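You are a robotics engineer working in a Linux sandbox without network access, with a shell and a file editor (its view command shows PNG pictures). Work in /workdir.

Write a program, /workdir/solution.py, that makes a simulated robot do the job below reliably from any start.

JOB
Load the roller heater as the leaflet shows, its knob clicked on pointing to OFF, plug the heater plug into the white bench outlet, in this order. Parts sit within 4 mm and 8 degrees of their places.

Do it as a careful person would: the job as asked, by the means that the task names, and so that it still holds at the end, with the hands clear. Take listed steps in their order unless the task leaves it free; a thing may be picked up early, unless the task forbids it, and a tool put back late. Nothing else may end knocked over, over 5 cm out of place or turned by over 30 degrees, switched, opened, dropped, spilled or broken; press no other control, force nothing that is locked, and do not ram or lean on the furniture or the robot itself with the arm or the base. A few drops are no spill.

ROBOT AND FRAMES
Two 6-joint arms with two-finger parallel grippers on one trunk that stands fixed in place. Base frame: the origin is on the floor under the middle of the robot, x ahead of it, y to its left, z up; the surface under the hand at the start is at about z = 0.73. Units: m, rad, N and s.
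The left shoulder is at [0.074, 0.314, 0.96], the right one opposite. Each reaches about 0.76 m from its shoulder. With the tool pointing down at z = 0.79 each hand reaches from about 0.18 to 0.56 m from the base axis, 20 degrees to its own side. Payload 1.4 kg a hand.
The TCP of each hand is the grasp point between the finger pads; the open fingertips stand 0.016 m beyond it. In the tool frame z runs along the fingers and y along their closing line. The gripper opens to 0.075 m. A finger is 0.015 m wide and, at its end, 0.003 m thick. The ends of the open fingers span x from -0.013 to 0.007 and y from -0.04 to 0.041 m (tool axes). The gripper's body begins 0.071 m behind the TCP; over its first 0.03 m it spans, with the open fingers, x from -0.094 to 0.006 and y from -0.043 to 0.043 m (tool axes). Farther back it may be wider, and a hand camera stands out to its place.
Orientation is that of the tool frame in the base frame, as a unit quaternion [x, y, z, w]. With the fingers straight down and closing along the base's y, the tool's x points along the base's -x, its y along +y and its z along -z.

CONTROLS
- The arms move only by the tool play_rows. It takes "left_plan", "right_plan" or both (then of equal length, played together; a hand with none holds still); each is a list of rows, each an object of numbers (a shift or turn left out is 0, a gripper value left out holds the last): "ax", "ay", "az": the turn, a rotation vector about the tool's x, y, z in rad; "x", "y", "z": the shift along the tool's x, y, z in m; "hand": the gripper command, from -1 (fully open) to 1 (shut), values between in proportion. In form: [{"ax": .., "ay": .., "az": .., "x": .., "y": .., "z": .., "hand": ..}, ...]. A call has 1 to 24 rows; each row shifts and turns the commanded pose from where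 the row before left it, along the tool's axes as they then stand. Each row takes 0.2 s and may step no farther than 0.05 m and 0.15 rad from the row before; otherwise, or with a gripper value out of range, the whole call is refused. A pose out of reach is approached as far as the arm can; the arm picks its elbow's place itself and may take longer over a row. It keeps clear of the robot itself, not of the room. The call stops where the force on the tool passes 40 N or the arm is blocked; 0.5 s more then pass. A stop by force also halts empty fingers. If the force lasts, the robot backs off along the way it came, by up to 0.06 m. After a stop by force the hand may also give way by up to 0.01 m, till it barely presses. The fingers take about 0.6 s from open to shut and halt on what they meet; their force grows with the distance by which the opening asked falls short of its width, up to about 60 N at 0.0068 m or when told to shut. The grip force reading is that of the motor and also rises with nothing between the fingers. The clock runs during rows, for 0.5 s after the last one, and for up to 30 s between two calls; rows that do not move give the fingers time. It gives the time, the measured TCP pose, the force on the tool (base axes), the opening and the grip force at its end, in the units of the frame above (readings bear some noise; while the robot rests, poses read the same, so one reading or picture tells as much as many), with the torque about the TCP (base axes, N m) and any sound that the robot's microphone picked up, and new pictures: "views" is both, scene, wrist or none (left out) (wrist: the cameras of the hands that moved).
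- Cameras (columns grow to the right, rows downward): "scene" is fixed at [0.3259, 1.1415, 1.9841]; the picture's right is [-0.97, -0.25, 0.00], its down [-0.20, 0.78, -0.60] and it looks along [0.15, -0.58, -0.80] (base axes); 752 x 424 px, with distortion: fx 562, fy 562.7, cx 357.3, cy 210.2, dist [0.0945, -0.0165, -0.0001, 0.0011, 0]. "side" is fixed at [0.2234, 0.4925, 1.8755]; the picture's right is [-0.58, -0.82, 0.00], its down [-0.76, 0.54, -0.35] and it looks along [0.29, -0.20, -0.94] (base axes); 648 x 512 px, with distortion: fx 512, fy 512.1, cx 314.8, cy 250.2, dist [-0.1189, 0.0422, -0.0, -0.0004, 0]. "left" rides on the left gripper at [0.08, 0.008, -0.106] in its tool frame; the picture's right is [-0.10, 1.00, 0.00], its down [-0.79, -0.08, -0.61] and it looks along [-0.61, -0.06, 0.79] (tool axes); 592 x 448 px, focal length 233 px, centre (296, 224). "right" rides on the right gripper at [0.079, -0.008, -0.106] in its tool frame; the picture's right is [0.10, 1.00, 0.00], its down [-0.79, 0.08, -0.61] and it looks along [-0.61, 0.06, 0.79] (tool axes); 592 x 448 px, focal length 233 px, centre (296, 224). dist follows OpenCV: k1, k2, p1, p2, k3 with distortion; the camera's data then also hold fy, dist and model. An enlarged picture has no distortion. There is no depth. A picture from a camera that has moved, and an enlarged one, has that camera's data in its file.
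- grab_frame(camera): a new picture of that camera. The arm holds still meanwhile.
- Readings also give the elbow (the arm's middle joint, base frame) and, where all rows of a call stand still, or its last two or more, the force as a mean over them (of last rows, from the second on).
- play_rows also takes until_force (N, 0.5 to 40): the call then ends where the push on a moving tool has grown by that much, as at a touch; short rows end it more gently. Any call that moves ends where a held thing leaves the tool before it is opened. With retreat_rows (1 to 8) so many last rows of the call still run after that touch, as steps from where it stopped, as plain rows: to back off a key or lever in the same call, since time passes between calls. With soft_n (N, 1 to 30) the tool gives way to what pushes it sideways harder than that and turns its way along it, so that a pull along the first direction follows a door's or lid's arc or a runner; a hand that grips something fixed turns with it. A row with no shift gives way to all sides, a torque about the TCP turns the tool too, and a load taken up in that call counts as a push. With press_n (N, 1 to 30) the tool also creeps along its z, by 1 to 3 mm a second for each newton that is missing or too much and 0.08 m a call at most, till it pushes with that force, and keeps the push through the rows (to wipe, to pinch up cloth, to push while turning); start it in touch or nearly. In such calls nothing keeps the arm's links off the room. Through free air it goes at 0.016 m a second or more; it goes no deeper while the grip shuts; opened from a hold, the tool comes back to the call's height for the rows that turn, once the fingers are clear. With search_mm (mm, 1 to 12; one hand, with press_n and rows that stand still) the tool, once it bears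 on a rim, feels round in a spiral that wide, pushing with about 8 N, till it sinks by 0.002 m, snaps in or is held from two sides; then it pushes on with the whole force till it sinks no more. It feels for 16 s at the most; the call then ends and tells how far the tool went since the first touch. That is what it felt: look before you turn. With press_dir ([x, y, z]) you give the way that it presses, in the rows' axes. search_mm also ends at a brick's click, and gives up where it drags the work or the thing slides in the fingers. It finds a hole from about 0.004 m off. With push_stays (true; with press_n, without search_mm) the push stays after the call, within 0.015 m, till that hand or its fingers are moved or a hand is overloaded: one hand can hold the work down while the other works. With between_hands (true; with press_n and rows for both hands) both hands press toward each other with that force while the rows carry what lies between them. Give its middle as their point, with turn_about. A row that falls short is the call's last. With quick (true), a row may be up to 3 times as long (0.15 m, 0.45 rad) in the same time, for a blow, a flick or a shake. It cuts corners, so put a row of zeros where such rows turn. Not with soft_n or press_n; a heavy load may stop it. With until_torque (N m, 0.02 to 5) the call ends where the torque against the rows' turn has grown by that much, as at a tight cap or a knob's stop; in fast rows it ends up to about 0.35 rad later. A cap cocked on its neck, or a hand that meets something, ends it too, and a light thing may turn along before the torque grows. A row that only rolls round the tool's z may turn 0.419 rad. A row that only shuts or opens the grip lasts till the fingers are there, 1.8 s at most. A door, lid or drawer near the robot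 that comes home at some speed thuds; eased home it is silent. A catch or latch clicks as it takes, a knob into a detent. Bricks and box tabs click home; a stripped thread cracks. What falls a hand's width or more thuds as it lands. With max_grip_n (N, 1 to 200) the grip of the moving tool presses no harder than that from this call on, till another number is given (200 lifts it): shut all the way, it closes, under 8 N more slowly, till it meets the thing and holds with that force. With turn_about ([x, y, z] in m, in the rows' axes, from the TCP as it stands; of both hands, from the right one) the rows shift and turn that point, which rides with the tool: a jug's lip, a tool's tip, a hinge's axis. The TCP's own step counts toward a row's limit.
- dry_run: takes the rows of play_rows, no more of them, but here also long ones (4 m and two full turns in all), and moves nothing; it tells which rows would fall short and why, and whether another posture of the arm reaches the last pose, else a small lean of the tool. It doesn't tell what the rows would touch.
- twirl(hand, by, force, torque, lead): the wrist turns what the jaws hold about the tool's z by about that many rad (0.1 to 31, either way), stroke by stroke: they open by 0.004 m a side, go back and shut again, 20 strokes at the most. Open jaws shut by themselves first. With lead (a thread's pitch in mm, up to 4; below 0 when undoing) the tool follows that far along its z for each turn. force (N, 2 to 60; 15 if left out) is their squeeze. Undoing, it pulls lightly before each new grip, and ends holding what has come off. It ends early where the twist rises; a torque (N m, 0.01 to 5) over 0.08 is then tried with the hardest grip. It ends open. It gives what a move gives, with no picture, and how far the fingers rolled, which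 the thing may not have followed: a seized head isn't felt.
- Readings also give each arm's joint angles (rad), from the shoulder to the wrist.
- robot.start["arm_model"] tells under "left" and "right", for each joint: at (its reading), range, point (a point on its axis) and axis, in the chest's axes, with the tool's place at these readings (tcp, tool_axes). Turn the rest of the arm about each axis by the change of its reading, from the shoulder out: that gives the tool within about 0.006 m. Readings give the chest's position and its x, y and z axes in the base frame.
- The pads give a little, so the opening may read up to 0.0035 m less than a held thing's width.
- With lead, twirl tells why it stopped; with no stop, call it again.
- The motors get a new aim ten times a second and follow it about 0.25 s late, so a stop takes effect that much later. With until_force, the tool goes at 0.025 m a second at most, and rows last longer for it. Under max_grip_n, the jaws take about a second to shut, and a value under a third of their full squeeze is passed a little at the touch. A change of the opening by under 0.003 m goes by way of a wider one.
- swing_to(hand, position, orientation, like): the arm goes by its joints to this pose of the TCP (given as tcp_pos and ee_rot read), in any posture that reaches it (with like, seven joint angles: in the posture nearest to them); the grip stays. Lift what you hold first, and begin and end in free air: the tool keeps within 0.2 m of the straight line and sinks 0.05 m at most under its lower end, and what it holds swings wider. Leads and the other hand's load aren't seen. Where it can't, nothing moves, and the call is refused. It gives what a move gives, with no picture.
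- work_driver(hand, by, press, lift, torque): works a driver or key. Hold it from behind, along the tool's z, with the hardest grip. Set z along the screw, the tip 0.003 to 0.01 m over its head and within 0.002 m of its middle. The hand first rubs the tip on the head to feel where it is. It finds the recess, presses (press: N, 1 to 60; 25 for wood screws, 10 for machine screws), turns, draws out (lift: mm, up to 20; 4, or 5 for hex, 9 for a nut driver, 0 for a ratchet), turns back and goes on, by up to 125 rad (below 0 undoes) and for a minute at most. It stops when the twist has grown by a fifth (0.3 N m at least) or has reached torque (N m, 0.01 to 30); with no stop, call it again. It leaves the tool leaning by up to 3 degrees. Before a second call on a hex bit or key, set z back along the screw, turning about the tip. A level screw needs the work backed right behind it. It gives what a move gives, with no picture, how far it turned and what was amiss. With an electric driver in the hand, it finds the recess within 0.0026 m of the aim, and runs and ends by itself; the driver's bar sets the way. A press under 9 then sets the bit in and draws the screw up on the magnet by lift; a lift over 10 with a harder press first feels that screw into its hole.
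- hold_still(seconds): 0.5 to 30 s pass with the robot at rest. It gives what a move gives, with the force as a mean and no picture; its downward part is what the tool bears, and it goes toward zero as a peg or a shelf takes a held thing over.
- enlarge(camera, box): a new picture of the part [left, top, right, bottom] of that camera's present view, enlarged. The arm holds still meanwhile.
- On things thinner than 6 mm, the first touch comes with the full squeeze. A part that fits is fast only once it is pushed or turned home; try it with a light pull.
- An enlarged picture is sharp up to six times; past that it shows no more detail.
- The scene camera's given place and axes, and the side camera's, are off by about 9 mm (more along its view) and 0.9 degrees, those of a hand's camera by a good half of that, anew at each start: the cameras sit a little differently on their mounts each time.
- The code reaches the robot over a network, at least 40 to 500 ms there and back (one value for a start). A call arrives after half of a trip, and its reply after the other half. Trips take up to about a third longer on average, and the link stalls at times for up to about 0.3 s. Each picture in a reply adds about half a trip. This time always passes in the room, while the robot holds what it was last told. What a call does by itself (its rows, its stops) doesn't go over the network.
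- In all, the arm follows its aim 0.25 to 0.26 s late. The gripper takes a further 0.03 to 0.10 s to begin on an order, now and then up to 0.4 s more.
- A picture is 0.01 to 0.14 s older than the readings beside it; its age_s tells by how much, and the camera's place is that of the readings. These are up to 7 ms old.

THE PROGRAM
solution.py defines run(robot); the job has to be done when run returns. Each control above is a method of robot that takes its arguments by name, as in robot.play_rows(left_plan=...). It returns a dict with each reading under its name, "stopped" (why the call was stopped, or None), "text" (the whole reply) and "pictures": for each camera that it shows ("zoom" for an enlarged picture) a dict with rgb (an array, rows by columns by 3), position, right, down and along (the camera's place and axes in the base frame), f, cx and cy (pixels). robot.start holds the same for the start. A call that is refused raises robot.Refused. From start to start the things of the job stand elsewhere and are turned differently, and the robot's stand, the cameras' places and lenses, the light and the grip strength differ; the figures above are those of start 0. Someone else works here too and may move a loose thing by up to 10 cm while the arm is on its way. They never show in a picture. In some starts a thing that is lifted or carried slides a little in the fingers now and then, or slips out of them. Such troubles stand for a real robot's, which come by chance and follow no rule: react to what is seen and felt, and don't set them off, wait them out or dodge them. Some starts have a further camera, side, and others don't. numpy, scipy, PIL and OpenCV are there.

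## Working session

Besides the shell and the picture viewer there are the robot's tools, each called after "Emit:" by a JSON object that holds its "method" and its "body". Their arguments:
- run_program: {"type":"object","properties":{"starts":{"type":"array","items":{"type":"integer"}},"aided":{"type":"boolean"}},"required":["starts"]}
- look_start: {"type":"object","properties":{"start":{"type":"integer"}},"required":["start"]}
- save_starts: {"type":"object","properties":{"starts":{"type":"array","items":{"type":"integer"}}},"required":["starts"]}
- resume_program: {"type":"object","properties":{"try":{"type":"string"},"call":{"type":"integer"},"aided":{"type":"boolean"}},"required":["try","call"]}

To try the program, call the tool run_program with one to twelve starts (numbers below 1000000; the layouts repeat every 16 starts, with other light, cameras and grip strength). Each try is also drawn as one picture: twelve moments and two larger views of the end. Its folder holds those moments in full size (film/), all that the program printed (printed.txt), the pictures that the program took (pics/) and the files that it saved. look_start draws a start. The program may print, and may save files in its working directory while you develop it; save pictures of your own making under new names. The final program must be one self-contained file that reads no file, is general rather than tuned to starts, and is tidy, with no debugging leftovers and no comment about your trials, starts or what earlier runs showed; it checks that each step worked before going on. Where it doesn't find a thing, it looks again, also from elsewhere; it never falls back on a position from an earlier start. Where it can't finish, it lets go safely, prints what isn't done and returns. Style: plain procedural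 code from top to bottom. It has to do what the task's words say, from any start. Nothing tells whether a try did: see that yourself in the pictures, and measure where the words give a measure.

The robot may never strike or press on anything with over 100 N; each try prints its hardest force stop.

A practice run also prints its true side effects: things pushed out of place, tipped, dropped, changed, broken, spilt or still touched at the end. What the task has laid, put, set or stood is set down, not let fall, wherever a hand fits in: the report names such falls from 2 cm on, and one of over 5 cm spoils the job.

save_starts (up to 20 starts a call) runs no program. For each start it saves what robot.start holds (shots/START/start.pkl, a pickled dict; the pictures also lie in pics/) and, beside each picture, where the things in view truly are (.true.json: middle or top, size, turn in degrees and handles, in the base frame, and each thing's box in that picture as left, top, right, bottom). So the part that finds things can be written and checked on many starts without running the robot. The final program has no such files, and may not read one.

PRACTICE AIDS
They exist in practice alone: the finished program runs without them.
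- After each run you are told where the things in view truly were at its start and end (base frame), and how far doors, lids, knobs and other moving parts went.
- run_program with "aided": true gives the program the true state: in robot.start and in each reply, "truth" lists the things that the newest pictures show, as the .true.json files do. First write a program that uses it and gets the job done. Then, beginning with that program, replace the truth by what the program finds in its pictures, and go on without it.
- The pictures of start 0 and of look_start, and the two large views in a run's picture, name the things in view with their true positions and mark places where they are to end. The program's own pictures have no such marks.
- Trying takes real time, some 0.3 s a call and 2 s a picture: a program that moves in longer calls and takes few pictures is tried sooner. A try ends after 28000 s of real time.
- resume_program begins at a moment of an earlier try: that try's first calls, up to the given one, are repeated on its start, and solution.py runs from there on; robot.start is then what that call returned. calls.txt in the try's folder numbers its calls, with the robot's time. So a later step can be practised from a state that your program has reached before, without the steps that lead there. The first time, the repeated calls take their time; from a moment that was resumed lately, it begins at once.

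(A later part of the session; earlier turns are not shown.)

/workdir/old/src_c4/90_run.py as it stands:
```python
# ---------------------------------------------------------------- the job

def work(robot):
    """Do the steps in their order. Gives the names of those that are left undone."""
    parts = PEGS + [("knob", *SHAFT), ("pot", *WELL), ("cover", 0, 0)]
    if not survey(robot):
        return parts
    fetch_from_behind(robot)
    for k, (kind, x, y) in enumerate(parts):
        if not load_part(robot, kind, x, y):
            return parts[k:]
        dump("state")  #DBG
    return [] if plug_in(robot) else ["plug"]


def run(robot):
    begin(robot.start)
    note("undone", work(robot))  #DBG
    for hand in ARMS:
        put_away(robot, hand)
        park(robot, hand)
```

```bash
cd /workdir && ls && wc -l src/* && cat src/10_base.py src/35_move.py
```

```text
H.pkl
build.py
cal.pkl
cal2.pkl
dev.py
devlib.py
ex
harness.py
hm.py
kin.py
mklay.py
mont.py
old
pics
runs
shots
show.py
solution.py
src
start0
sub.py
summ.py
t1.py
t10.py
t11.py
t12.py
t13.py
t14.py
t15.py
t16.py
t17.py
t18.py
t19.py
t2.py
t20.py
t21.py
t22.py
t23.py
t24.py
t25.py
t26.py
t27.py
t3.py
t4.py
t5.py
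t6.py
t7.py
t8.py
t9.py
t9b.py
t9c.py
tmp
truth.pkl
vis.py
    96 src/10_base.py
   105 src/20_arm.py
   126 src/25_shapes.py
   310 src/30_vision.py
   245 src/35_move.py
   121 src/40_calib.py
   179 src/42_find.py
   106 src/44_things.py
   126 src/45_survey.py
   135 src/55_plan.py
   213 src/60_handle.py
   115 src/70_jobs.py
   142 src/80_plug.py
    28 src/90_run.py
  2047 total
"""Load the roller heater as its leaflet shows and plug it into the bench outlet.

The arms' readings are several millimetres and degrees off, so both arms are first calibrated by looking at
the heater with their hand cameras. Everything else is found in hand-camera pictures too: first roughly, by
colour in a picture laid flat on a level plane, then exactly, by fitting the edges of a simple model.
Poses are 4 x 4 matrices in the base frame; lengths are in metres and angles in radians.
"""
import cv2
import numpy as np
from scipy.spatial.transform import Rotation

AXES = np.eye(3)
UP = AXES[2]
DEGREE = np.pi / 180
BENCH_Z = 0.73

ARMS = {}     # per hand: commanded pose, latest readings, calibration and what it carries
WORLD = {}    # what has been found: the heater, the outlet and the loose things


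# ---------------------------------------------------------------- geometry

def unit(v):
    v = np.asarray(v, float)
    return v / np.maximum(np.linalg.norm(v, axis=-1, keepdims=True), 1e-12)


def wrapped(angle):
    return (angle + np.pi) % (2 * np.pi) - np.pi


def pose_at(place=(0, 0, 0), turn=(0, 0, 0)):
    pose = np.eye(4)
    pose[:3, :3] = cv2.Rodrigues(np.array(turn, float))[0]
    pose[:3, 3] = place
    return pose


def inverse(pose):
    return np.linalg.inv(pose)


def carried(pose, points):
    """Points given in the frame of one or many poses, in the outer frame."""
    return np.asarray(points, float) @ np.swapaxes(pose[..., :3, :3], -1, -2) + (
        pose[..., None, :3, 3] if np.ndim(points) > 1 else pose[..., :3, 3])


def shifted(pose, shift):
    result = np.array(pose)
    result[..., :3, 3] += shift
    return result


def nudged(pose, change):
    """The pose shifted by change[:3] and turned about its own origin by change[3:], in base axes."""
    result = pose_at(pose[:3, 3] + change[:3], change[3:])
    result[:3, :3] = result[:3, :3] @ pose[:3, :3]
    return result


def change_to(goal, pose):
    """The change that nudges pose to goal; works on many poses at once."""
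    turn = goal[..., :3, :3] @ np.swapaxes(pose[..., :3, :3], -1, -2)
    return np.concatenate([goal[..., :3, 3] - pose[..., :3, 3], Rotation.from_matrix(turn).as_rotvec()], -1)


def yaw_of(pose):
    return np.arctan2(pose[1, 0], pose[0, 0])


def upright(pose):
    return pose[2, 2] > 0.9


def tool_pose(place, heading, pitch, roll=0.0):
    """Fingers down, leaning by pitch toward heading; the hand camera then stands on the far side from it."""
    angles = np.stack(np.broadcast_arrays(heading, np.pi - np.asarray(pitch), roll), -1)
    pose = np.zeros(angles.shape[:-1] + (4, 4))
    pose[..., :3, :3] = Rotation.from_euler("ZYZ", angles).as_matrix()
    pose[..., :3, 3] = place
    pose[..., 3, 3] = 1
    return pose


def combinations(*choices):
    return [grid.ravel() for grid in np.meshgrid(*choices, indexing="ij")]


def straight(start, goal, step=0.03, turn_step=0.1):
    """Poses along the straight way to goal, without the start."""
    change = change_to(goal, start)
    count = int(np.ceil(max(np.linalg.norm(change[:3]) / step, np.linalg.norm(change[3:]) / turn_step, 1e-3)))
    return np.array([nudged(start, change * (k + 1) / count) for k in range(count)])


# ---------------------------------------------------------------- moving

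OPEN_GAP = 0.075
SWING_PLAY = 0.0018    # backlash of the first joint, which no weight takes up
UNEXPLORED = [(0.6, 0.3, 0, 0.5, 0.9, 0, BENCH_Z + 0.105)]    # an obstacle as high as anything on the bench
ANY_ROLLER = [(0.6, 0.3, 0, 0.5, 0.9, 0, BENCH_Z + 0.055)]    # a roller may have been moved to anywhere


def take_readings(reply):
    heard = reply["text"].partition("heard:")[2].partition("\n")[0]
    if "snap" in heard or "pop" in heard:
        WORLD["clicked"] = heard.rfind("snap") > heard.rfind("pop")
    for hand, arm in ARMS.items():
        arm["raw"] = pose_at(reply[hand + "_tcp_pos"], Rotation.from_quat(reply[hand + "_ee_rot"]).as_rotvec())
        joints = joints_for(hand, arm["raw"])
        arm["swing"] = np.clip(arm.get("swing", joints[0]), joints[0] - SWING_PLAY, joints[0] + SWING_PLAY)
        arm["read"] = chain(hand, np.r_[arm["swing"], joints[1:]])[0]
        arm["joints"] = reply[hand + "_joint angles"]
        arm["gap"] = reply[hand + "_finger_gap"]
        arm["force"] = np.array(reply[hand + "_wrist_force"])
        slipped = f"({hand} hand): the held thing left the tool" in (reply.get("stopped") or "")
        if arm["load"] is not None and (slipped or arm["gap"] < arm["load"]["width"] - 0.008):
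            note("lost", hand, arm["load"]["kind"], arm["gap"], tool_of(hand)[:3, 3])  #DBG
            note_fall(hand)


def begin(start):
    WORLD.clear()
    WORLD.update(heater=pose_at((1, 0, BENCH_Z)), things=[], unexplored=UNEXPLORED, lost=None, clicked=False)
    for hand in SHOULDER:
        ARMS[hand] = {"errors": USUAL_ERRORS, "fingertips": [], "sightings": [], "lag": np.zeros(6), "load": None,
                      "unsure": False, "bench colour": np.array([90.0, 130.0, 120.0])}
    take_readings(start)
    for hand, arm in ARMS.items():
        picture = start["pictures"][hand]
        arm["mount"] = inverse(arm["raw"]) @ given_pose(picture)
        arm["picture size"], arm["f"] = picture["rgb"].shape[1::-1], picture["f"]
        arm["command"] = arm["read"]


def play(robot, hand, commands, gap=None, **options):
    """Take the commanded pose through these poses, one a row, as long as the arm follows. Gives the last reply."""
    arm = ARMS[hand]
    for first in range(0, len(commands), 24):
        rows = []
        for command in commands[first:first + 24]:
            step = inverse(arm["command"]) @ command
            values = np.r_[step[:3, 3], Rotation.from_matrix(step[:3, :3]).as_rotvec()]
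            rows.append(dict(zip(("x", "y", "z", "ax", "ay", "az"), values.tolist())))
            arm["command"] = command
        if gap is not None:
            rows[0]["hand"] = float(np.clip(1 - 2 * gap / OPEN_GAP, -1, 1))
        reply = robot.play_rows(**{hand + "_plan": rows}, **options)
        take_readings(reply)
        if reply["stopped"] or "out of reach" in reply["text"]:
            arm.update(command=arm["read"], lag=np.zeros(6), unsure=True)
            note("resync", hand, reply["stopped"], arm["force"])  #DBG
            break
        if np.linalg.norm((arm["read"] - arm["command"])[:3, 3]) > 0.025:
            arm["unsure"] = True
            note("astray", hand, change_to(arm["read"], arm["command"]) * 1e3, arm["force"])  #DBG
            break
    return reply


def follow(robot, hand, stretches, speed=0.2, gap=None, **options):
    """Follow stretches of true tool poses, easing into and out of each. Gives the last reply."""
    arm = ARMS[hand]
    commands = [arm["command"]]
    for stretch in stretches:
        aims = [nudged(pose, arm["lag"]) for pose in chain(hand, read_joints(hand, stretch))[0]]
        poses = np.array([commands[-1]] + aims)
        changes = change_to(poses[1:], poses[:-1])
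        lengths = np.max([np.linalg.norm(changes[:, :3], axis=1), np.linalg.norm(changes[:, 3:], axis=1) / 3.2,
                          np.abs(np.diff(joints_for(hand, poses), axis=0)).max(1) / 5], 0)
        marks = np.r_[0, np.cumsum(lengths + 1e-9)]
        count = int(np.ceil(1.45 * marks[-1] / (0.2 * speed)))
        time = np.arange(1, count + 1) / count
        for mark in marks[-1] * (0.25 * time + 0.75 * np.sin(time * np.pi / 2) ** 2) * (1 - 1e-9):
            k = min(np.searchsorted(marks, mark), len(changes)) - 1
            commands.append(nudged(poses[k], changes[k] * (mark - marks[k]) / (marks[k + 1] - marks[k])))
    return play(robot, hand, commands[1:] + commands[-1:], gap, **options)


def move(robot, hand, goal, speed=0.12, gap=None, **options):
    """Go straight to a true pose. Tells whether nothing stopped the move."""
    return not follow(robot, hand, [goal[None]], speed, gap, **options)["stopped"]


def settle(robot, hand, goal, tolerance=0.0008, tries=3, back=UP):
    """Come down to rest at a pose in spite of the joints' friction, by coming in anew with a corrected aim."""
    if not move(robot, hand, goal, 0.08):
        return False
    for attempt in range(tries + 1):
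        miss = change_to(goal, tool_of(hand))
        note("settle", hand, attempt, miss * 1e3)  #DBG
        there = np.linalg.norm(miss[:2]) < tolerance and abs(miss[2]) < max(tolerance, 0.003)
        if there or attempt == tries or np.linalg.norm(miss[:3]) > 0.016:
            break
        ARMS[hand]["lag"] = ARMS[hand]["lag"] + miss * [0.9, 0.9, 0.7, 0.7, 0.7, 0.7]
        if follow(robot, hand, [shifted(goal, 0.011 * back)[None], goal[None]], 0.06)["stopped"]:
            return False
    return np.linalg.norm(miss[:3]) < 0.006


def set_gap(robot, hand, gap):
    play(robot, hand, [ARMS[hand]["command"]], gap)


def grip(robot, hand, force):
    """Shut the fingers and give the width that they hold."""
    play(robot, hand, [ARMS[hand]["command"]] * 2, 0.0, max_grip_n=force)
    return ARMS[hand]["gap"]


# ---------------------------------------------------------------- keeping clear of things
# An obstacle is an upright block with round corners: x, y, yaw, half length, half width, corner radius, top.

def hand_points(hand, gap):
    """Points on the surface of the hand and its camera, in the tool's frame."""
    heights, backs, thicknesses = np.array(FINGER[::-1]).T
    points = []
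    for z in (0.016, 0.009, 0.001, -0.009, -0.02, -0.032, -0.045, -0.058):
        back, thick = np.interp(z, heights, backs), np.interp(z, heights, thicknesses)
        points += [(x, sign * (gap / 2 + y), z) for x in np.linspace(back, 0.006, 2 + int((0.006 - back) / 0.014))
                   for y in (0, thick) for sign in (-1, 1)]
    for z, wide in ((-0.068, max(gap / 2 + 0.028, 0.044)), (-0.09, 0.044)):
        points += [(x, y, z) for x in (-0.094, 0.007) for y in np.linspace(-wide, wide, 9)]
        points += [(x, y, z) for x in np.linspace(-0.08, -0.008, 5) for y in (-wide, wide)]
    points += [(0.03 * np.cos(a) - TOOL_SIDE, 0.03 * np.sin(a), z) for a in np.arange(8) * np.pi / 4
               for z in (-0.12, -0.16, -0.2)]
    mount = ARMS[hand]["mount"]
    camera = carried(mount, np.transpose(combinations((-0.011, 0, 0.011), (-0.011, 0.011), (-0.022, 0))))
    rod = np.linspace((-0.01, 0, -0.125), camera.mean(0), 9)
    return np.vstack([points, camera, rod + (0, 0, 0.005)])


def distances(points, obstacles):
    """For each point, how far it is from the nearest obstacle or the bench; below zero inside one."""
    points = np.asarray(points, np.float32)
    result = points[..., 2] - BENCH_Z
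    low, high = points.reshape(-1, 3).min(0), points.reshape(-1, 3).max(0)
    for x, y, yaw, length, width, radius, top in np.asarray(obstacles).tolist():
        size = length + width + radius + 0.03
        if top < low[2] - 0.03 or not (low[0] - size < x < high[0] + size and low[1] - size < y < high[1] + size):
            continue
        near = points[..., 2] < top + 0.03
        dx, dy, dz = (points[near] - np.float32([x, y, top])).T
        a = np.abs(dx * np.cos(yaw) + dy * np.sin(yaw)) - length
        b = np.abs(dy * np.cos(yaw) - dx * np.sin(yaw)) - width
        side = np.hypot(np.maximum(a, 0), np.maximum(b, 0)) + np.minimum(np.maximum(a, b), 0) - radius
        away = np.hypot(np.maximum(side, 0), np.maximum(dz, 0)) + np.minimum(np.maximum(side, dz), 0)
        result[near] = np.minimum(result[near], away)
    return np.minimum(result, 0.03)


def clearance(poses, points, obstacles):
    return distances(carried(poses, points), obstacles).min(-1)


def block(pose, length, width, radius, top, centre=(0, 0)):
    return (*carried(pose, (*centre, 0))[:2], yaw_of(pose), length, width, radius, top)


def heater_blocks():
    heater = WORLD["heater"]
    body = block(heater, BODY_X - 0.015, (BODY_Y[1] - BODY_Y[0]) / 2 - 0.015, 0.015, heater[2, 3] + BODY_Z,
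                 (0, sum(BODY_Y) / 2))
    return [body, block(heater, PLATE_X, PLATE_Y, 0, heater[2, 3] + PLATE_Z)] + [
        block(heater, 0, 0, ROWS[kind]["peg"], heater[2, 3] + PEG_TOP, (x, y)) for kind, x, y in PEGS]


def obstacles(but=None):
    """The heater, the leaflet behind it and all things that are not in a hand, but this one."""
    found = heater_blocks() + [block(WORLD["heater"], *LEAFLET)] + WORLD["unexplored"]
    for thing in WORLD["things"]:
        if thing is not but and thing["state"] != "held":
            found += blocks_of(thing)
    return found


def raised(hand, pose, level):
    """The pose lifted to a level, and drawn in toward the shoulder as far as that takes."""
    inward = unit((SHOULDER[hand] - pose[:3, 3]) * [1, 1, 0])
    if level <= pose[2, 3]:
        return pose
    trials = np.array([shifted(pose, (level - pose[2, 3]) * UP + draw * inward) for draw in np.arange(0, 0.1, 0.004)])
    return trials[(joint_room(hand, trials) > min(joint_room(hand, pose), 0) - 1e-6).argmax()]


def way_between(hand, start, goal, gap, margin=0.02):
    """Stretches up, over and down that keep the hand and its load clear of everything, or None."""
    load = ARMS[hand]["load"]
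    points = np.vstack([hand_points(hand, gap)] + ([] if load is None else [carried(load["offset"], points_of(load["kind"]))]))
    blocks, least_room = obstacles() + ANY_ROLLER, min(joint_room(hand, start), 0) - 0.06
    for needed in (margin, margin / 2):
        for level in np.arange(min(start[2, 3], goal[2, 3]), max(start[2, 3], goal[2, 3]) + 0.2, 0.015):
            top, over = raised(hand, start, level), raised(hand, goal, level)
            ends = joints_for(hand, np.array([top, over]))
            count = 3 + int(np.abs(ends[1] - ends[0]).max() / 0.04)
            arc = chain(hand, np.linspace(*ends, count))[0]
            if joint_room(hand, arc).min() > least_room and clearance(arc, points, blocks).min() >= needed:
                return [top[None]] * (top is not start) + [arc[1:]] + [goal[None]] * (over is not goal)
    return None


def travel(robot, hand, goal, gap=None, speed=0.2):
    """Go to a true pose by a clear way. Tells whether the tool got there."""
    arm = ARMS[hand]
    way = way_between(hand, tool_of(hand), goal, max(arm["gap"], gap or 0))
    if way is None:
        note("no way", hand, goal[:3, 3])  #DBG
        return False
    arm["lag"] = np.zeros(6)
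    if follow(robot, hand, way, speed, gap)["stopped"] or np.linalg.norm((tool_of(hand) - goal)[:3, 3]) > 0.04:
        return False
    if arm["unsure"]:
        renew_command(robot, hand, chain(hand, read_joints(hand, goal))[0])
    return np.linalg.norm((tool_of(hand) - goal)[:3, 3]) < 0.015


def renew_command(robot, hand, command):
    """In free air, set the commanded pose outright, since stops and pressing have moved it by an unknown bit."""
    arm = ARMS[hand]
    note("renew", change_to(arm["read"], command) * 1e3)  #DBG
    try:
        take_readings(robot.swing_to(hand=hand, position=command[:3, 3].tolist(), like=list(arm["joints"]),
                                     orientation=Rotation.from_matrix(command[:3, :3]).as_quat().tolist()))
    except robot.Refused:
        note("refused")  #DBG
        return
    note("renewed", change_to(arm["read"], command) * 1e3)  #DBG
    arm.update(command=command, unsure=False)


def park(robot, hand):
    side = 1 if hand == "left" else -1
    goal = tool_pose((0.25, 0.52 * side, 0.98), 0.5 * side, 0.0)
    return np.linalg.norm((goal - tool_of(hand))[:3, 3]) < 0.03 or travel(robot, hand, goal)


def other(hand):
    return "right" if hand == "left" else "left"
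```

```bash
cd /workdir && cat src/60_handle.py
```

```text
# ---------------------------------------------------------------- taking and putting

GRIP_FORCE = 35
HOVER_Z = BENCH_Z + 0.1


def aligned(kind, pose, like):
    """Of a thing's symmetric poses, the one nearest to another."""
    poses = pose @ symmetries_of(kind)
    return poses[np.linalg.norm(change_to(poses, like), axis=1).argmin()]


def hover_over(hand, tool, rise=0.045):
    return raised(hand, tool, max(tool[2, 3] + rise, HOVER_Z))


def approach(robot, hand, thing, goal):
    """Hover over a thing and see where exactly it is. Gives the grasp that serves for its goal, or None."""
    kind = thing["kind"]
    for _ in range(4):
        planned = thing["pose"]
        grasp = best_grasp(hand, thing, planned, goal)
        note("approach", hand, kind, planned[:3, 3] * 1e3, grasp["rating"], np.arccos(-grasp.get("tool", AXES)[2, 2]) / DEGREE)  #DBG
        if (np.isinf(grasp["rating"]) or not park(robot, other(hand))
                or not travel(robot, hand, hover_over(hand, grasp["tool"]), grasp["gap"])):
            break
        view = look(robot, hand)
        thing["quality"] = 0.0
        notice(view)
        pose, share = fit_on_bench(view, kind, thing["pose"], but=thing)
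        dump("hover", view=view, pose=pose, kind=kind)  #DBG
        note("hover", share, (pose - planned)[:3, 3] * 1e3)  #DBG
        if share < 0.5 or not any(thing is known for known in WORLD["things"]):
            forget(thing)
            break
        thing["pose"] = aligned(kind, pose, planned)
        grasp["tool"] = thing["pose"] @ inverse(planned) @ grasp["tool"]
        if (np.linalg.norm((pose - planned)[:3, 3]) < 0.012
                and np.isfinite(rating(hand, grasp["tool"][None], grasp["gap"], obstacles(but=thing))[0])):
            return grasp
    return None


def take(robot, hand, thing, goal=None):
    """Pick a thing up so that it can be put at its goal. Tells whether the hand holds it."""
    grasp = approach(robot, hand, thing, goal)
    if grasp is None:
        return False
    tool, tight = grasp["tool"], grasp["gap"] - grasp["width"] < 0.01
    ready = settle(robot, hand, shifted(tool, 0.025 * UP), 0.001) if tight else move(robot, hand, hover_over(hand, tool, 0.03))
    if ready and settle(robot, hand, tool, 0.001 if tight else 0.002):
        held = grip(robot, hand, GRIP_FORCE)
        note("grip", held * 1e3, grasp["width"] * 1e3, change_to(tool_of(hand), tool) * 1e3)  #DBG
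        if abs(held - grasp["width"] + 0.001) < 0.004:
            missed = carried(inverse(tool_of(hand)), tool[:3, 3]) * [1, 0, 1]
            thing.update(state="held", offset=shifted(inverse(grasp["hold"]), missed), width=held)
            ARMS[hand]["load"] = thing
            return True
        set_gap(robot, hand, grasp["gap"])
    move(robot, hand, hover_over(hand, tool))
    return False


def look_at_load(robot, hand, radius=None, around=None):
    """See how the held thing sits in the fingers. Gives the picture, or None if the thing isn't there."""
    thing = ARMS[hand]["load"]
    if thing is None:
        return None
    if radius and around is None:
        around = middle_of(dict(thing, pose=tool_of(hand) @ thing["offset"]))
    view = look(robot, hand, around if radius else None, radius)
    pose, share = fit_thing(view, thing["kind"], view["tool"] @ thing["offset"],
                            [0.004, 0.002, 0.004, 0.03, 0.08, 0.03], 0.005, thing, view["tool"][:3, :3])
    dump("load", view=view, pose=pose, kind=thing["kind"])  #DBG
    note("load", share, change_to(inverse(view["tool"]) @ pose, thing["offset"]) * 1e3, ARMS[hand]["gap"] * 1e3)  #DBG
    if share < (0.3 if thing["kind"] == "cover" else 0.5):
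        return None
    thing.update(pose=pose, offset=inverse(view["tool"]) @ pose)
    return view


def heater_in(view):
    """The heater's pose as this picture shows it, in which the arm's errors of the moment cancel, or None."""
    pose, share = fit_or_seek(view, heater_edges, WORLD["heater"], [0.003] * 3 + [0.005] * 3, 0.004, posts(), enough=0.65)
    note("heater", share, change_to(pose, WORLD["heater"]) * 1e3)  #DBG
    return pose if share > 0.35 else WORLD["heater"]


def tool_for(hand, goal):
    """The best tool pose that has the held thing at a goal, or None."""
    thing = ARMS[hand]["load"]
    if thing is None:
        return None
    tools = goal @ symmetries_of(thing["kind"]) @ inverse(thing["offset"])
    rated = rating(hand, tools, min(ARMS[hand]["gap"] + LEAVING_SLACK, OPEN_GAP), obstacles(),
                   lift_for(thing["kind"], goal), least=-0.0015)
    note("tool_for", rated.max())  #DBG
    return tools[rated.argmax()] if np.isfinite(rated.max()) else None


def let_go(robot, hand, pose, slack=LEAVING_SLACK):
    """Open the fingers on the held thing, which then rests at this pose, and lift the hand off it."""
    arm = ARMS[hand]
    if arm["load"] is not None:
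        arm["load"].update(pose=pose, state="loose", quality=0.0, missed=0)
        arm["load"] = None
    play(robot, hand, [arm["command"]] * 2, arm["gap"] + slack + 0.002)
    move(robot, hand, hover_over(hand, tool_of(hand)))


def set_down(robot, hand, spot):
    """Put the held thing on a free spot of the bench. Tells whether it is there."""
    thing = ARMS[hand]["load"]
    for rise in (0.07, None):
        tool = tool_for(hand, spot)
        if tool is None or rise and not (travel(robot, hand, hover_over(hand, tool, rise)) and look_at_load(robot, hand)):
            return False
    spot = tool @ thing["offset"]
    if not (travel(robot, hand, hover_over(hand, tool, 0.07)) and settle(robot, hand, shifted(tool, 0.01 * UP), 0.004)):
        return False
    move(robot, hand, shifted(tool, -0.003 * UP), 0.04)
    note("set down", change_to(tool_of(hand), tool) * 1e3, ARMS[hand]["force"])  #DBG
    let_go(robot, hand, pose_at((*spot[:2, 3], BENCH_Z), yaw_of(spot) * UP) if upright(spot) else spot)
    return True


def slide_down(robot, hand, tool, entry):
    """Lower the load to a pose. Tells whether it went in, rather than coming to rest on an edge."""
    for height in (entry - 0.014, -0.001):
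        move(robot, hand, shifted(tool, height * UP), 0.05)
        note("lower", height, change_to(tool_of(hand), tool) * 1e3, ARMS[hand]["force"])  #DBG
        short = (tool_of(hand) - tool)[2, 3] - height
        if short > 0.009:
            return False
    if short > 0.003:
        move(robot, hand, shifted(tool, -(short + 0.001) * UP), 0.05)
    return True


def feel_in(robot, hand, tool, entry):
    """Lower the load a little into a close fit; where it rests on the rim, feel round for the way in."""
    aim = shifted(tool, (entry - 0.009) * UP)
    turns = np.arange(0, 4, 0.1)
    spiral = np.c_[np.cos(2 * np.pi * turns), np.sin(2 * np.pi * turns), 0 * turns] * (0.0012 + 0.001 * turns[:, None])
    move(robot, hand, aim, 0.03)
    centre = ARMS[hand]["command"]
    for shifts in np.split(spiral, 4) + [None]:
        note("feel", change_to(tool_of(hand), tool) * 1e3, ARMS[hand]["force"])  #DBG
        if (tool_of(hand) - tool)[2, 3] < entry - 0.005:
            return True
        if shifts is None or play(robot, hand, [shifted(centre, shift) for shift in shifts] + [centre])["stopped"]:
            return False


def click_in(robot, hand, tool, entry):
    """Press the load down into a close fit. Tells whether it clicked home."""
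    WORLD["clicked"] = False
    if not feel_in(robot, hand, tool, entry):
        return False
    for force in (18, 28):
        command = ARMS[hand]["command"]
        if not play(robot, hand, straight(command, shifted(command, -0.11 * UP), 0.005), until_force=force)["stopped"]:
            play(robot, hand, straight(ARMS[hand]["command"], command, 0.02))
        note("pushed", force, change_to(tool_of(hand), tool) * 1e3, ARMS[hand]["force"])  #DBG
        if WORLD["clicked"]:
            return True
    return False


def put_on_heater(robot, hand, seat):
    """Lower the held thing onto its seat on the heater. Tells whether it sits there."""
    thing = ARMS[hand]["load"]
    kind, goal = thing["kind"], WORLD["heater"] @ seat
    above = lift_for(kind, goal) * UP
    for _ in range(4):
        tool = tool_for(hand, goal)
        if tool is None or not travel(robot, hand, shifted(tool, above)):
            return False
        seat = inverse(WORLD["heater"]) @ aligned(kind, goal, tool @ thing["offset"])
        view = look_at_load(robot, hand, None if kind == "cover" else 0.08, goal[:3, 3] + above)
        if view is None:
            return False
        tool = heater_in(view) @ seat @ inverse(thing["offset"])
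        if not settle(robot, hand, shifted(tool, (ENTRY[kind] + 0.005) * UP)) or ARMS[hand]["load"] is None:
            continue
        if (click_in if kind == "knob" else slide_down)(robot, hand, tool, ENTRY[kind]):
            let_go(robot, hand, WORLD["heater"] @ seat, 0.012 if kind in ("knob", "cover") else LEAVING_SLACK)
            return sits(robot, hand, thing, seat)
        move(robot, hand, shifted(tool, above))
    return False


def sits(robot, hand, thing, seat):
    """Look whether a thing sits on its seat, if need be from other sides too, and if so mark it as placed."""
    kind = thing["kind"]
    middle, radius = middle_of(dict(thing, pose=WORLD["heater"] @ seat)), 0.3 if kind == "cover" else 0.09
    for swing in (None, 25, -25):
        view = look(robot, hand, middle, radius) if swing is None else look_from(robot, hand, middle, swing, 40, 0.22, 0, radius)
        if view is None:
            continue
        goal = heater_in(view) @ seat
        pose, share = fit_thing(view, kind, goal, [0.002, 0.002, 0.004, 0.03, 0.03, 0.1], 0.004, thing)
        dump("sits", view=view, pose=pose, kind=kind)  #DBG
        note("sits", share, change_to(pose, goal) * 1e3)  #DBG
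        miss = change_to(aligned(kind, pose, goal), goal)
        if share > 0.5 and np.linalg.norm(miss[:3]) < 0.0032 and np.linalg.norm(miss[3:]) < 6 * DEGREE:
            thing["state"] = "placed"
            return True
        if share > 0.5:
            thing["pose"] = pose
    return False
```

```bash
cd /workdir && cat src/70_jobs.py src/80_plug.py src/90_run.py
```

```text
# ---------------------------------------------------------------- loading the heater

RELAY_COST = 1.5


def free_spots(thing, hand, resting):
    """Poses in which a thing rests so on the bench with room round it, those handiest for this hand first."""
    kind = thing["kind"]
    near = (0.42, 0.3) if hand == "left" else (0.42, 0.05)
    turns = (np.arange(-90, 90, 15) if kind == "cover" else [0] if upright(resting) and kind != "knob"
             else np.arange(0, 360, 45))
    x, y, turn = combinations(np.arange(-0.2, -0.03, 0.02), np.arange(-0.42, 0.37, 0.02), turns)
    places = WORLD["heater"] @ tool_pose(np.c_[x, y, 0 * x], turn * DEGREE, np.pi)
    blocks = [(*found[:6], 2.0) for found in obstacles(but=thing)]
    room = clearance(shifted(places @ resting, UP), points_of(kind), blocks)
    order = np.argsort(np.linalg.norm(places[:, :2, 3] - near, axis=1) - 8 * room)
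    spots = []
    for place in places[order[room[order] > 0.015]]:
        if len(spots) < 6 * len(turns) and all(np.linalg.norm(place - spot) > 0.05 for spot in spots):
            spots.append(place)
    return [place @ resting for place in spots]


def onward_rating(thing, spot, goal):
    """How well a thing can be taken on from a spot; one that lies there has to be stood up first."""
    if thing["kind"] == "plug":
        return best_grasp("right", thing, spot)["rating"]
    standing = pose_at((*middle_of(dict(thing, pose=spot))[:2], BENCH_Z))
    return best_grasp("left", thing, spot, goal if upright(spot) else standing)["rating"]


def best_relay(thing, goal):
    """The rating, hand and spot for moving a thing to where it can be taken on to its goal."""
    best, start = (-np.inf, None, None), thing["pose"]
    tables = {hand: takings(hand, thing, start, all_grasps(thing["kind"], start)) for hand in ARMS}
    for resting in resting_poses(thing["kind"])[:2 if upright(start) else 3]:
        for hand, table in tables.items():
            for spot in free_spots(thing, hand, resting) if len(table["rating"]) else []:
                score = best_of(hand, thing, table, spot)["rating"]
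                if score > best[0] + 0.3:
                    best = max(best, (min(score, onward_rating(thing, spot, goal)), hand, spot), key=lambda option: option[0])
                if best[0] > min(table["rating"].max() - 1, -2):
                    break
        if best[0] > -8:
            break
    return best


def relay(robot, thing, goal, direct=-np.inf):
    """Move a thing to a handier spot, if that beats this rating of the direct way. Tells whether that was tried."""
    score, hand, spot = best_relay(thing, goal)
    note("relay", score, hand, None if spot is None else (spot[:3, 3], spot[:3, 2]))  #DBG
    if score - RELAY_COST <= direct:
        return False
    if take(robot, hand, thing, spot) and not set_down(robot, hand, spot):
        put_away(robot, hand)
    return True


def put_away(robot, hand):
    """Set down whatever the hand holds on a free spot. Tells whether the hand is empty."""
    thing, tries = ARMS[hand]["load"], 3
    for resting in [] if thing is None else resting_poses(thing["kind"]):
        for spot in free_spots(thing, hand, resting):
            if tries and tool_for(hand, spot) is not None:
                tries -= 1
                set_down(robot, hand, spot)
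    return ARMS[hand]["load"] is None


def hands_free_and_found(robot, kind):
    """Empty the hands and look again for what has been lost. Tells whether a thing of this kind is at hand."""
    if not all([put_away(robot, hand) for hand in ARMS]):
        return False
    if WORLD["lost"] is not None or not things_of(kind, "loose"):
        search(robot)
    return bool(things_of(kind, "loose"))


def fetch_from_behind(robot):
    """Bring forward the rollers that would be hard to reach over the loaded heater."""
    loaded = [block(WORLD["heater"], PLATE_X - 0.01, PLATE_Y - 0.008, 0, BENCH_Z + SEAT_Z["large"] + ROUND["large"][1])]
    for thing in [thing for kind in ROWS for thing in things_of(kind, "loose")]:
        if carried(inverse(WORLD["heater"]), thing["pose"][:3, 3])[0] > 0:
            WORLD["unexplored"] = loaded
            score = max(best_grasp(hand, thing, thing["pose"])["rating"] for hand in ARMS)
            WORLD["unexplored"] = []
            note("behind", thing["kind"], thing["pose"][:3, 3], score)  #DBG
            if score < -2 and hands_free_and_found(robot, thing["kind"]):
                relay(robot, thing, WORLD["heater"] @ pose_at((ROWS[thing["kind"]]["x"], 0, SEAT_Z[thing["kind"]])))


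def load_part(robot, kind, x, y):
    """Bring a thing of this kind to its seat on the heater. Tells whether that worked."""
    seat = pose_at((x, y, SEAT_Z[kind]))
    goal = WORLD["heater"] @ seat
    for _ in range(9):
        if not hands_free_and_found(robot, kind):
            return False
        loose = sorted(things_of(kind, "loose"), key=lambda thing: np.linalg.norm(middle_of(thing)[:2] - (0.4, 0.3)))
        loose = [thing for thing in loose if np.linalg.norm((thing["pose"] - goal)[:2, 3]) < 0.02] or loose
        score, thing = -np.inf, loose[0]
        for candidate in loose:
            score, thing = max((score, thing), (best_grasp("left", candidate, candidate["pose"], goal)["rating"], candidate),
                               key=lambda option: option[0])
            if score > -2:
                break
        note("load_part", kind, score)  #DBG
        if score < -2.5 and relay(robot, thing, goal, score):
            continue
        if take(robot, "left", thing, goal) and put_on_heater(robot, "left", seat):
            return True
    return False


# ---------------------------------------------------------------- plugging in
# The plug lies with its pins toward the robot, and no grasp that reaches it there can also reach the outlet.
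# So one hand lifts it by the pins' end and passes it to the other, which holds it by the cord's end.

def backed(tool, distance):
    return shifted(tool, -distance * tool[..., :3, 2])


def plugging_grasp(hand, offset):
    """The best grasp for plugging in that leaves room for a hand that holds the plug so, and its width."""
    sideways = abs(offset[1, 1]) > 0.7
    heading, pitch = combinations((90, 270) if sideways else (0, 180), np.arange(38, 56, 2))
    table = grasp_table((0, 0, 0.0188), heading, pitch, 0, 0.0065, 2 * PLUG[0 if sideways else 1], np.abs(pitch - 42) / 20)
    rated = ratings_at(hand, ARMS[other(hand)]["load"], things_of("outlet")[0]["pose"], table["tool"], table["gap"])[1]
    k = (rated[:, 0] - table["dislike"]).argmax()
    return (table["tool"][k], table["width"][k]) if np.isfinite(rated[k, 0]) else (None, None)


def meeting_pose(giver, offset, grasp):
    """A pose of the plug in the air at which both hands are at ease, or None."""
    x, y, z = combinations((0.47, 0.52), (-0.08, -0.03, 0.02, 0.07), (0.9, 0.95))
    turns = tool_pose((0, 0, 0), *(angle * DEGREE for angle in combinations(
        np.arange(-90, 91, 10), np.arange(30, 101, 10), np.arange(-110, 111, 10))))
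    poses = np.concatenate([shifted(turns, place) for place in np.c_[x, y, z]]) @ offset
    room = np.ones(len(poses))
    for hand, tool in ((other(giver), grasp), (giver, inverse(offset))):
        for distance in (0, 0.08):
            room = np.minimum(room, joint_room(hand, backed(poses @ tool, distance)))
            poses, room = poses[room > 0.03], room[room > 0.03]
            if not len(room):
                return None
        clear = clearance(poses @ tool, hand_points(hand, 0.045), obstacles())
        room = np.minimum(room, 20 * (clear - 0.015))
    note("meeting", room.max(), poses[room.argmax()][:3, 3], poses[room.argmax()][:3, 2])  #DBG
    return poses[room.argmax()] if room.max() > 0 else None


def reach_for_plug(robot, taker, plug, grasp):
    """Bring the open fingers round the plug in the other hand, by sight. Tells whether they are there."""
    giver, pose = other(taker), plug["pose"]
    for distance in (0.05, 0.028):
        if not move(robot, taker, backed(pose @ grasp, distance), 0.08):
            return False
        view = look(robot, taker, carried(pose, (0, 0, 0.005)), 0.04)
        mask_hand(view, tool_of(giver), ARMS[giver]["gap"])
        pose, share = fit_thing(view, "plug", pose, [0.004] * 3 + [0.02] * 3, 0.005, plug, enough=0.6)
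        dump("over", view=view, pose=pose, kind="plug")  #DBG
        note("over", share, change_to(pose, plug["pose"]) * 1e3)  #DBG
        if share < 0.35 or ARMS[giver]["load"] is None:
            return False
    return settle(robot, taker, pose @ grasp, 0.002, 2, -(pose @ grasp)[:3, 2])


def hand_over(robot, giver):
    """Pass the plug to the other hand."""
    plug, taker = ARMS[giver]["load"], other(giver)
    grasp, width = plugging_grasp(taker, plug["offset"])
    pose = None if grasp is None else meeting_pose(giver, plug["offset"], grasp)
    if pose is None or not (travel(robot, giver, pose @ inverse(plug["offset"]), speed=0.15) and look_at_load(robot, giver, 0.04)
                            and travel(robot, taker, backed(plug["pose"] @ grasp, 0.08), width + 0.02)):
        return
    leaving = taker
    if reach_for_plug(robot, taker, plug, grasp) and abs(grip(robot, taker, GRIP_FORCE) - width + 0.0005) < 0.003:
        if ARMS[giver]["load"] is plug:
            ARMS[giver]["load"], ARMS[taker]["load"], leaving = None, plug, giver
            plug.update(offset=inverse(grasp), width=ARMS[taker]["gap"])
    note("taken", leaving, ARMS[taker]["gap"] * 1e3, ARMS[giver]["force"], ARMS[taker]["force"])  #DBG
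    set_gap(robot, leaving, width + 0.02)
    move(robot, leaving, backed(tool_of(leaving), 0.08))
    park(robot, leaving)


def outlet_in(view):
    """The outlet's pose as this picture shows it, or None."""
    outlet = things_of("outlet")[0]
    pose, share = fit_thing(view, "outlet", outlet["pose"], [0.003] * 3 + [0.005, 0.005, 0.02], 0.004, enough=0.6)
    dump("outlet", view=view, pose=pose, kind="outlet")  #DBG
    note("outlet", share, change_to(pose, outlet["pose"]) * 1e3)  #DBG
    return pose if share > 0.5 else None


def push_home(robot, hand):
    """Feel the held plug into the outlet, press it home and let go of it."""
    plug, outlet = ARMS[hand]["load"], things_of("outlet")[0]["pose"]
    grip(robot, hand, 200)
    if not travel(robot, hand, shifted(outlet @ inverse(plug["offset"]), 0.045 * UP), speed=0.15):
        return
    view = look_at_load(robot, hand, 0.066, outlet[:3, 3] + 0.033 * UP)
    seen = None if view is None else outlet_in(view)
    if seen is None:
        return
    tool = seen @ inverse(plug["offset"])
    if not (settle(robot, hand, shifted(tool, (PIN_LENGTH + 0.005) * UP)) and click_in(robot, hand, tool, PIN_LENGTH)):
        move(robot, hand, shifted(tool, 0.045 * UP))
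    elif ARMS[hand]["load"] is plug:
        plug.update(pose=seen, state="placed")
        things_of("outlet")[0]["pose"] = seen
        ARMS[hand]["load"] = None
        set_gap(robot, hand, plug["width"] + 0.016)
        move(robot, hand, backed(tool_of(hand), 0.07), 0.08)


def plugged_in(robot, hand):
    """Look from low down whether the plug's body sits on the face of the outlet."""
    expected, spread = things_of("outlet")[0]["pose"], [0.003] * 3 + [0.01, 0.01, 0.02]
    for swing in (None, 0, -20):
        view = (look(robot, hand, expected[:3, 3], 0.07) if swing is None
                else look_from(robot, hand, expected[:3, 3], swing, 60, 0.2, 0, 0.07))
        if view is None:
            continue
        both = fit_or_seek(view, lambda eye: np.vstack([plug_body_edges(eye), filled_outlet_edges(eye)]), expected, spread,
                           0.004, (), enough=0.6)[0]
        outlet, outlet_share = fit_or_seek(view, filled_outlet_edges, both, spread, 0.002, (), enough=0)
        plug, plug_share = fit_or_seek(view, plug_body_edges, outlet, [0.0005, 0.0005, 0.005] + [0.03] * 3, 0.003, (), enough=0)
        dump("plugged", view=view, pose=plug, kind="plug")  #DBG
        note("plugged", outlet_share, plug_share, change_to(plug, outlet) * 1e3)  #DBG
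        if min(outlet_share, plug_share) > 0.42 and np.linalg.norm((plug - outlet)[:3, 3]) < 0.003:
            return True
    return False


def plug_in(robot):
    """Put the plug into the outlet. Tells whether that worked."""
    for _ in range(12):
        if ARMS["left"]["load"] is not None:
            push_home(robot, "left")
        elif ARMS["right"]["load"] is not None:
            hand_over(robot, "right")
        elif things_of("plug", "placed"):
            if plugged_in(robot, "left"):
                return True
            forget(things_of("plug")[0])
        elif not hands_free_and_found(robot, "plug"):
            return False
        else:
            plug = things_of("plug")[0]
            if np.isfinite(best_grasp("right", plug, plug["pose"])["rating"]) or not relay(robot, plug, None):
                take(robot, "right", plug)
        dump("state")  #DBG
    return False


# ---------------------------------------------------------------- the job

def work(robot, steps):
    """Do the steps in their order, taking each off the list once it is done."""
    if not survey(robot):
        return
    fetch_from_behind(robot)
    while steps:
        kind, *place = steps[0]
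        if not (plug_in(robot) if kind == "plug" else load_part(robot, kind, *place)):
            return
        steps.pop(0)
        dump("state")  #DBG


def run(robot):
    steps = PEGS + [("knob", *SHAFT), ("pot", *WELL), ("cover", 0, 0), ("plug",)]
    begin(robot.start)
    try:
        work(robot, steps)
    except robot.Refused as refusal:
        print("The robot refused a call:", refusal)
    for hand in ARMS:
        if not put_away(robot, hand):
            print(f"The {hand} hand found no place for what it holds.")
        park(robot, hand)
    names = [f"{kind} roller" if kind in ROWS else kind for kind, *_ in steps]
    print("Not in place: " + ", ".join(names) if names else "The heater is loaded and plugged in.")
```

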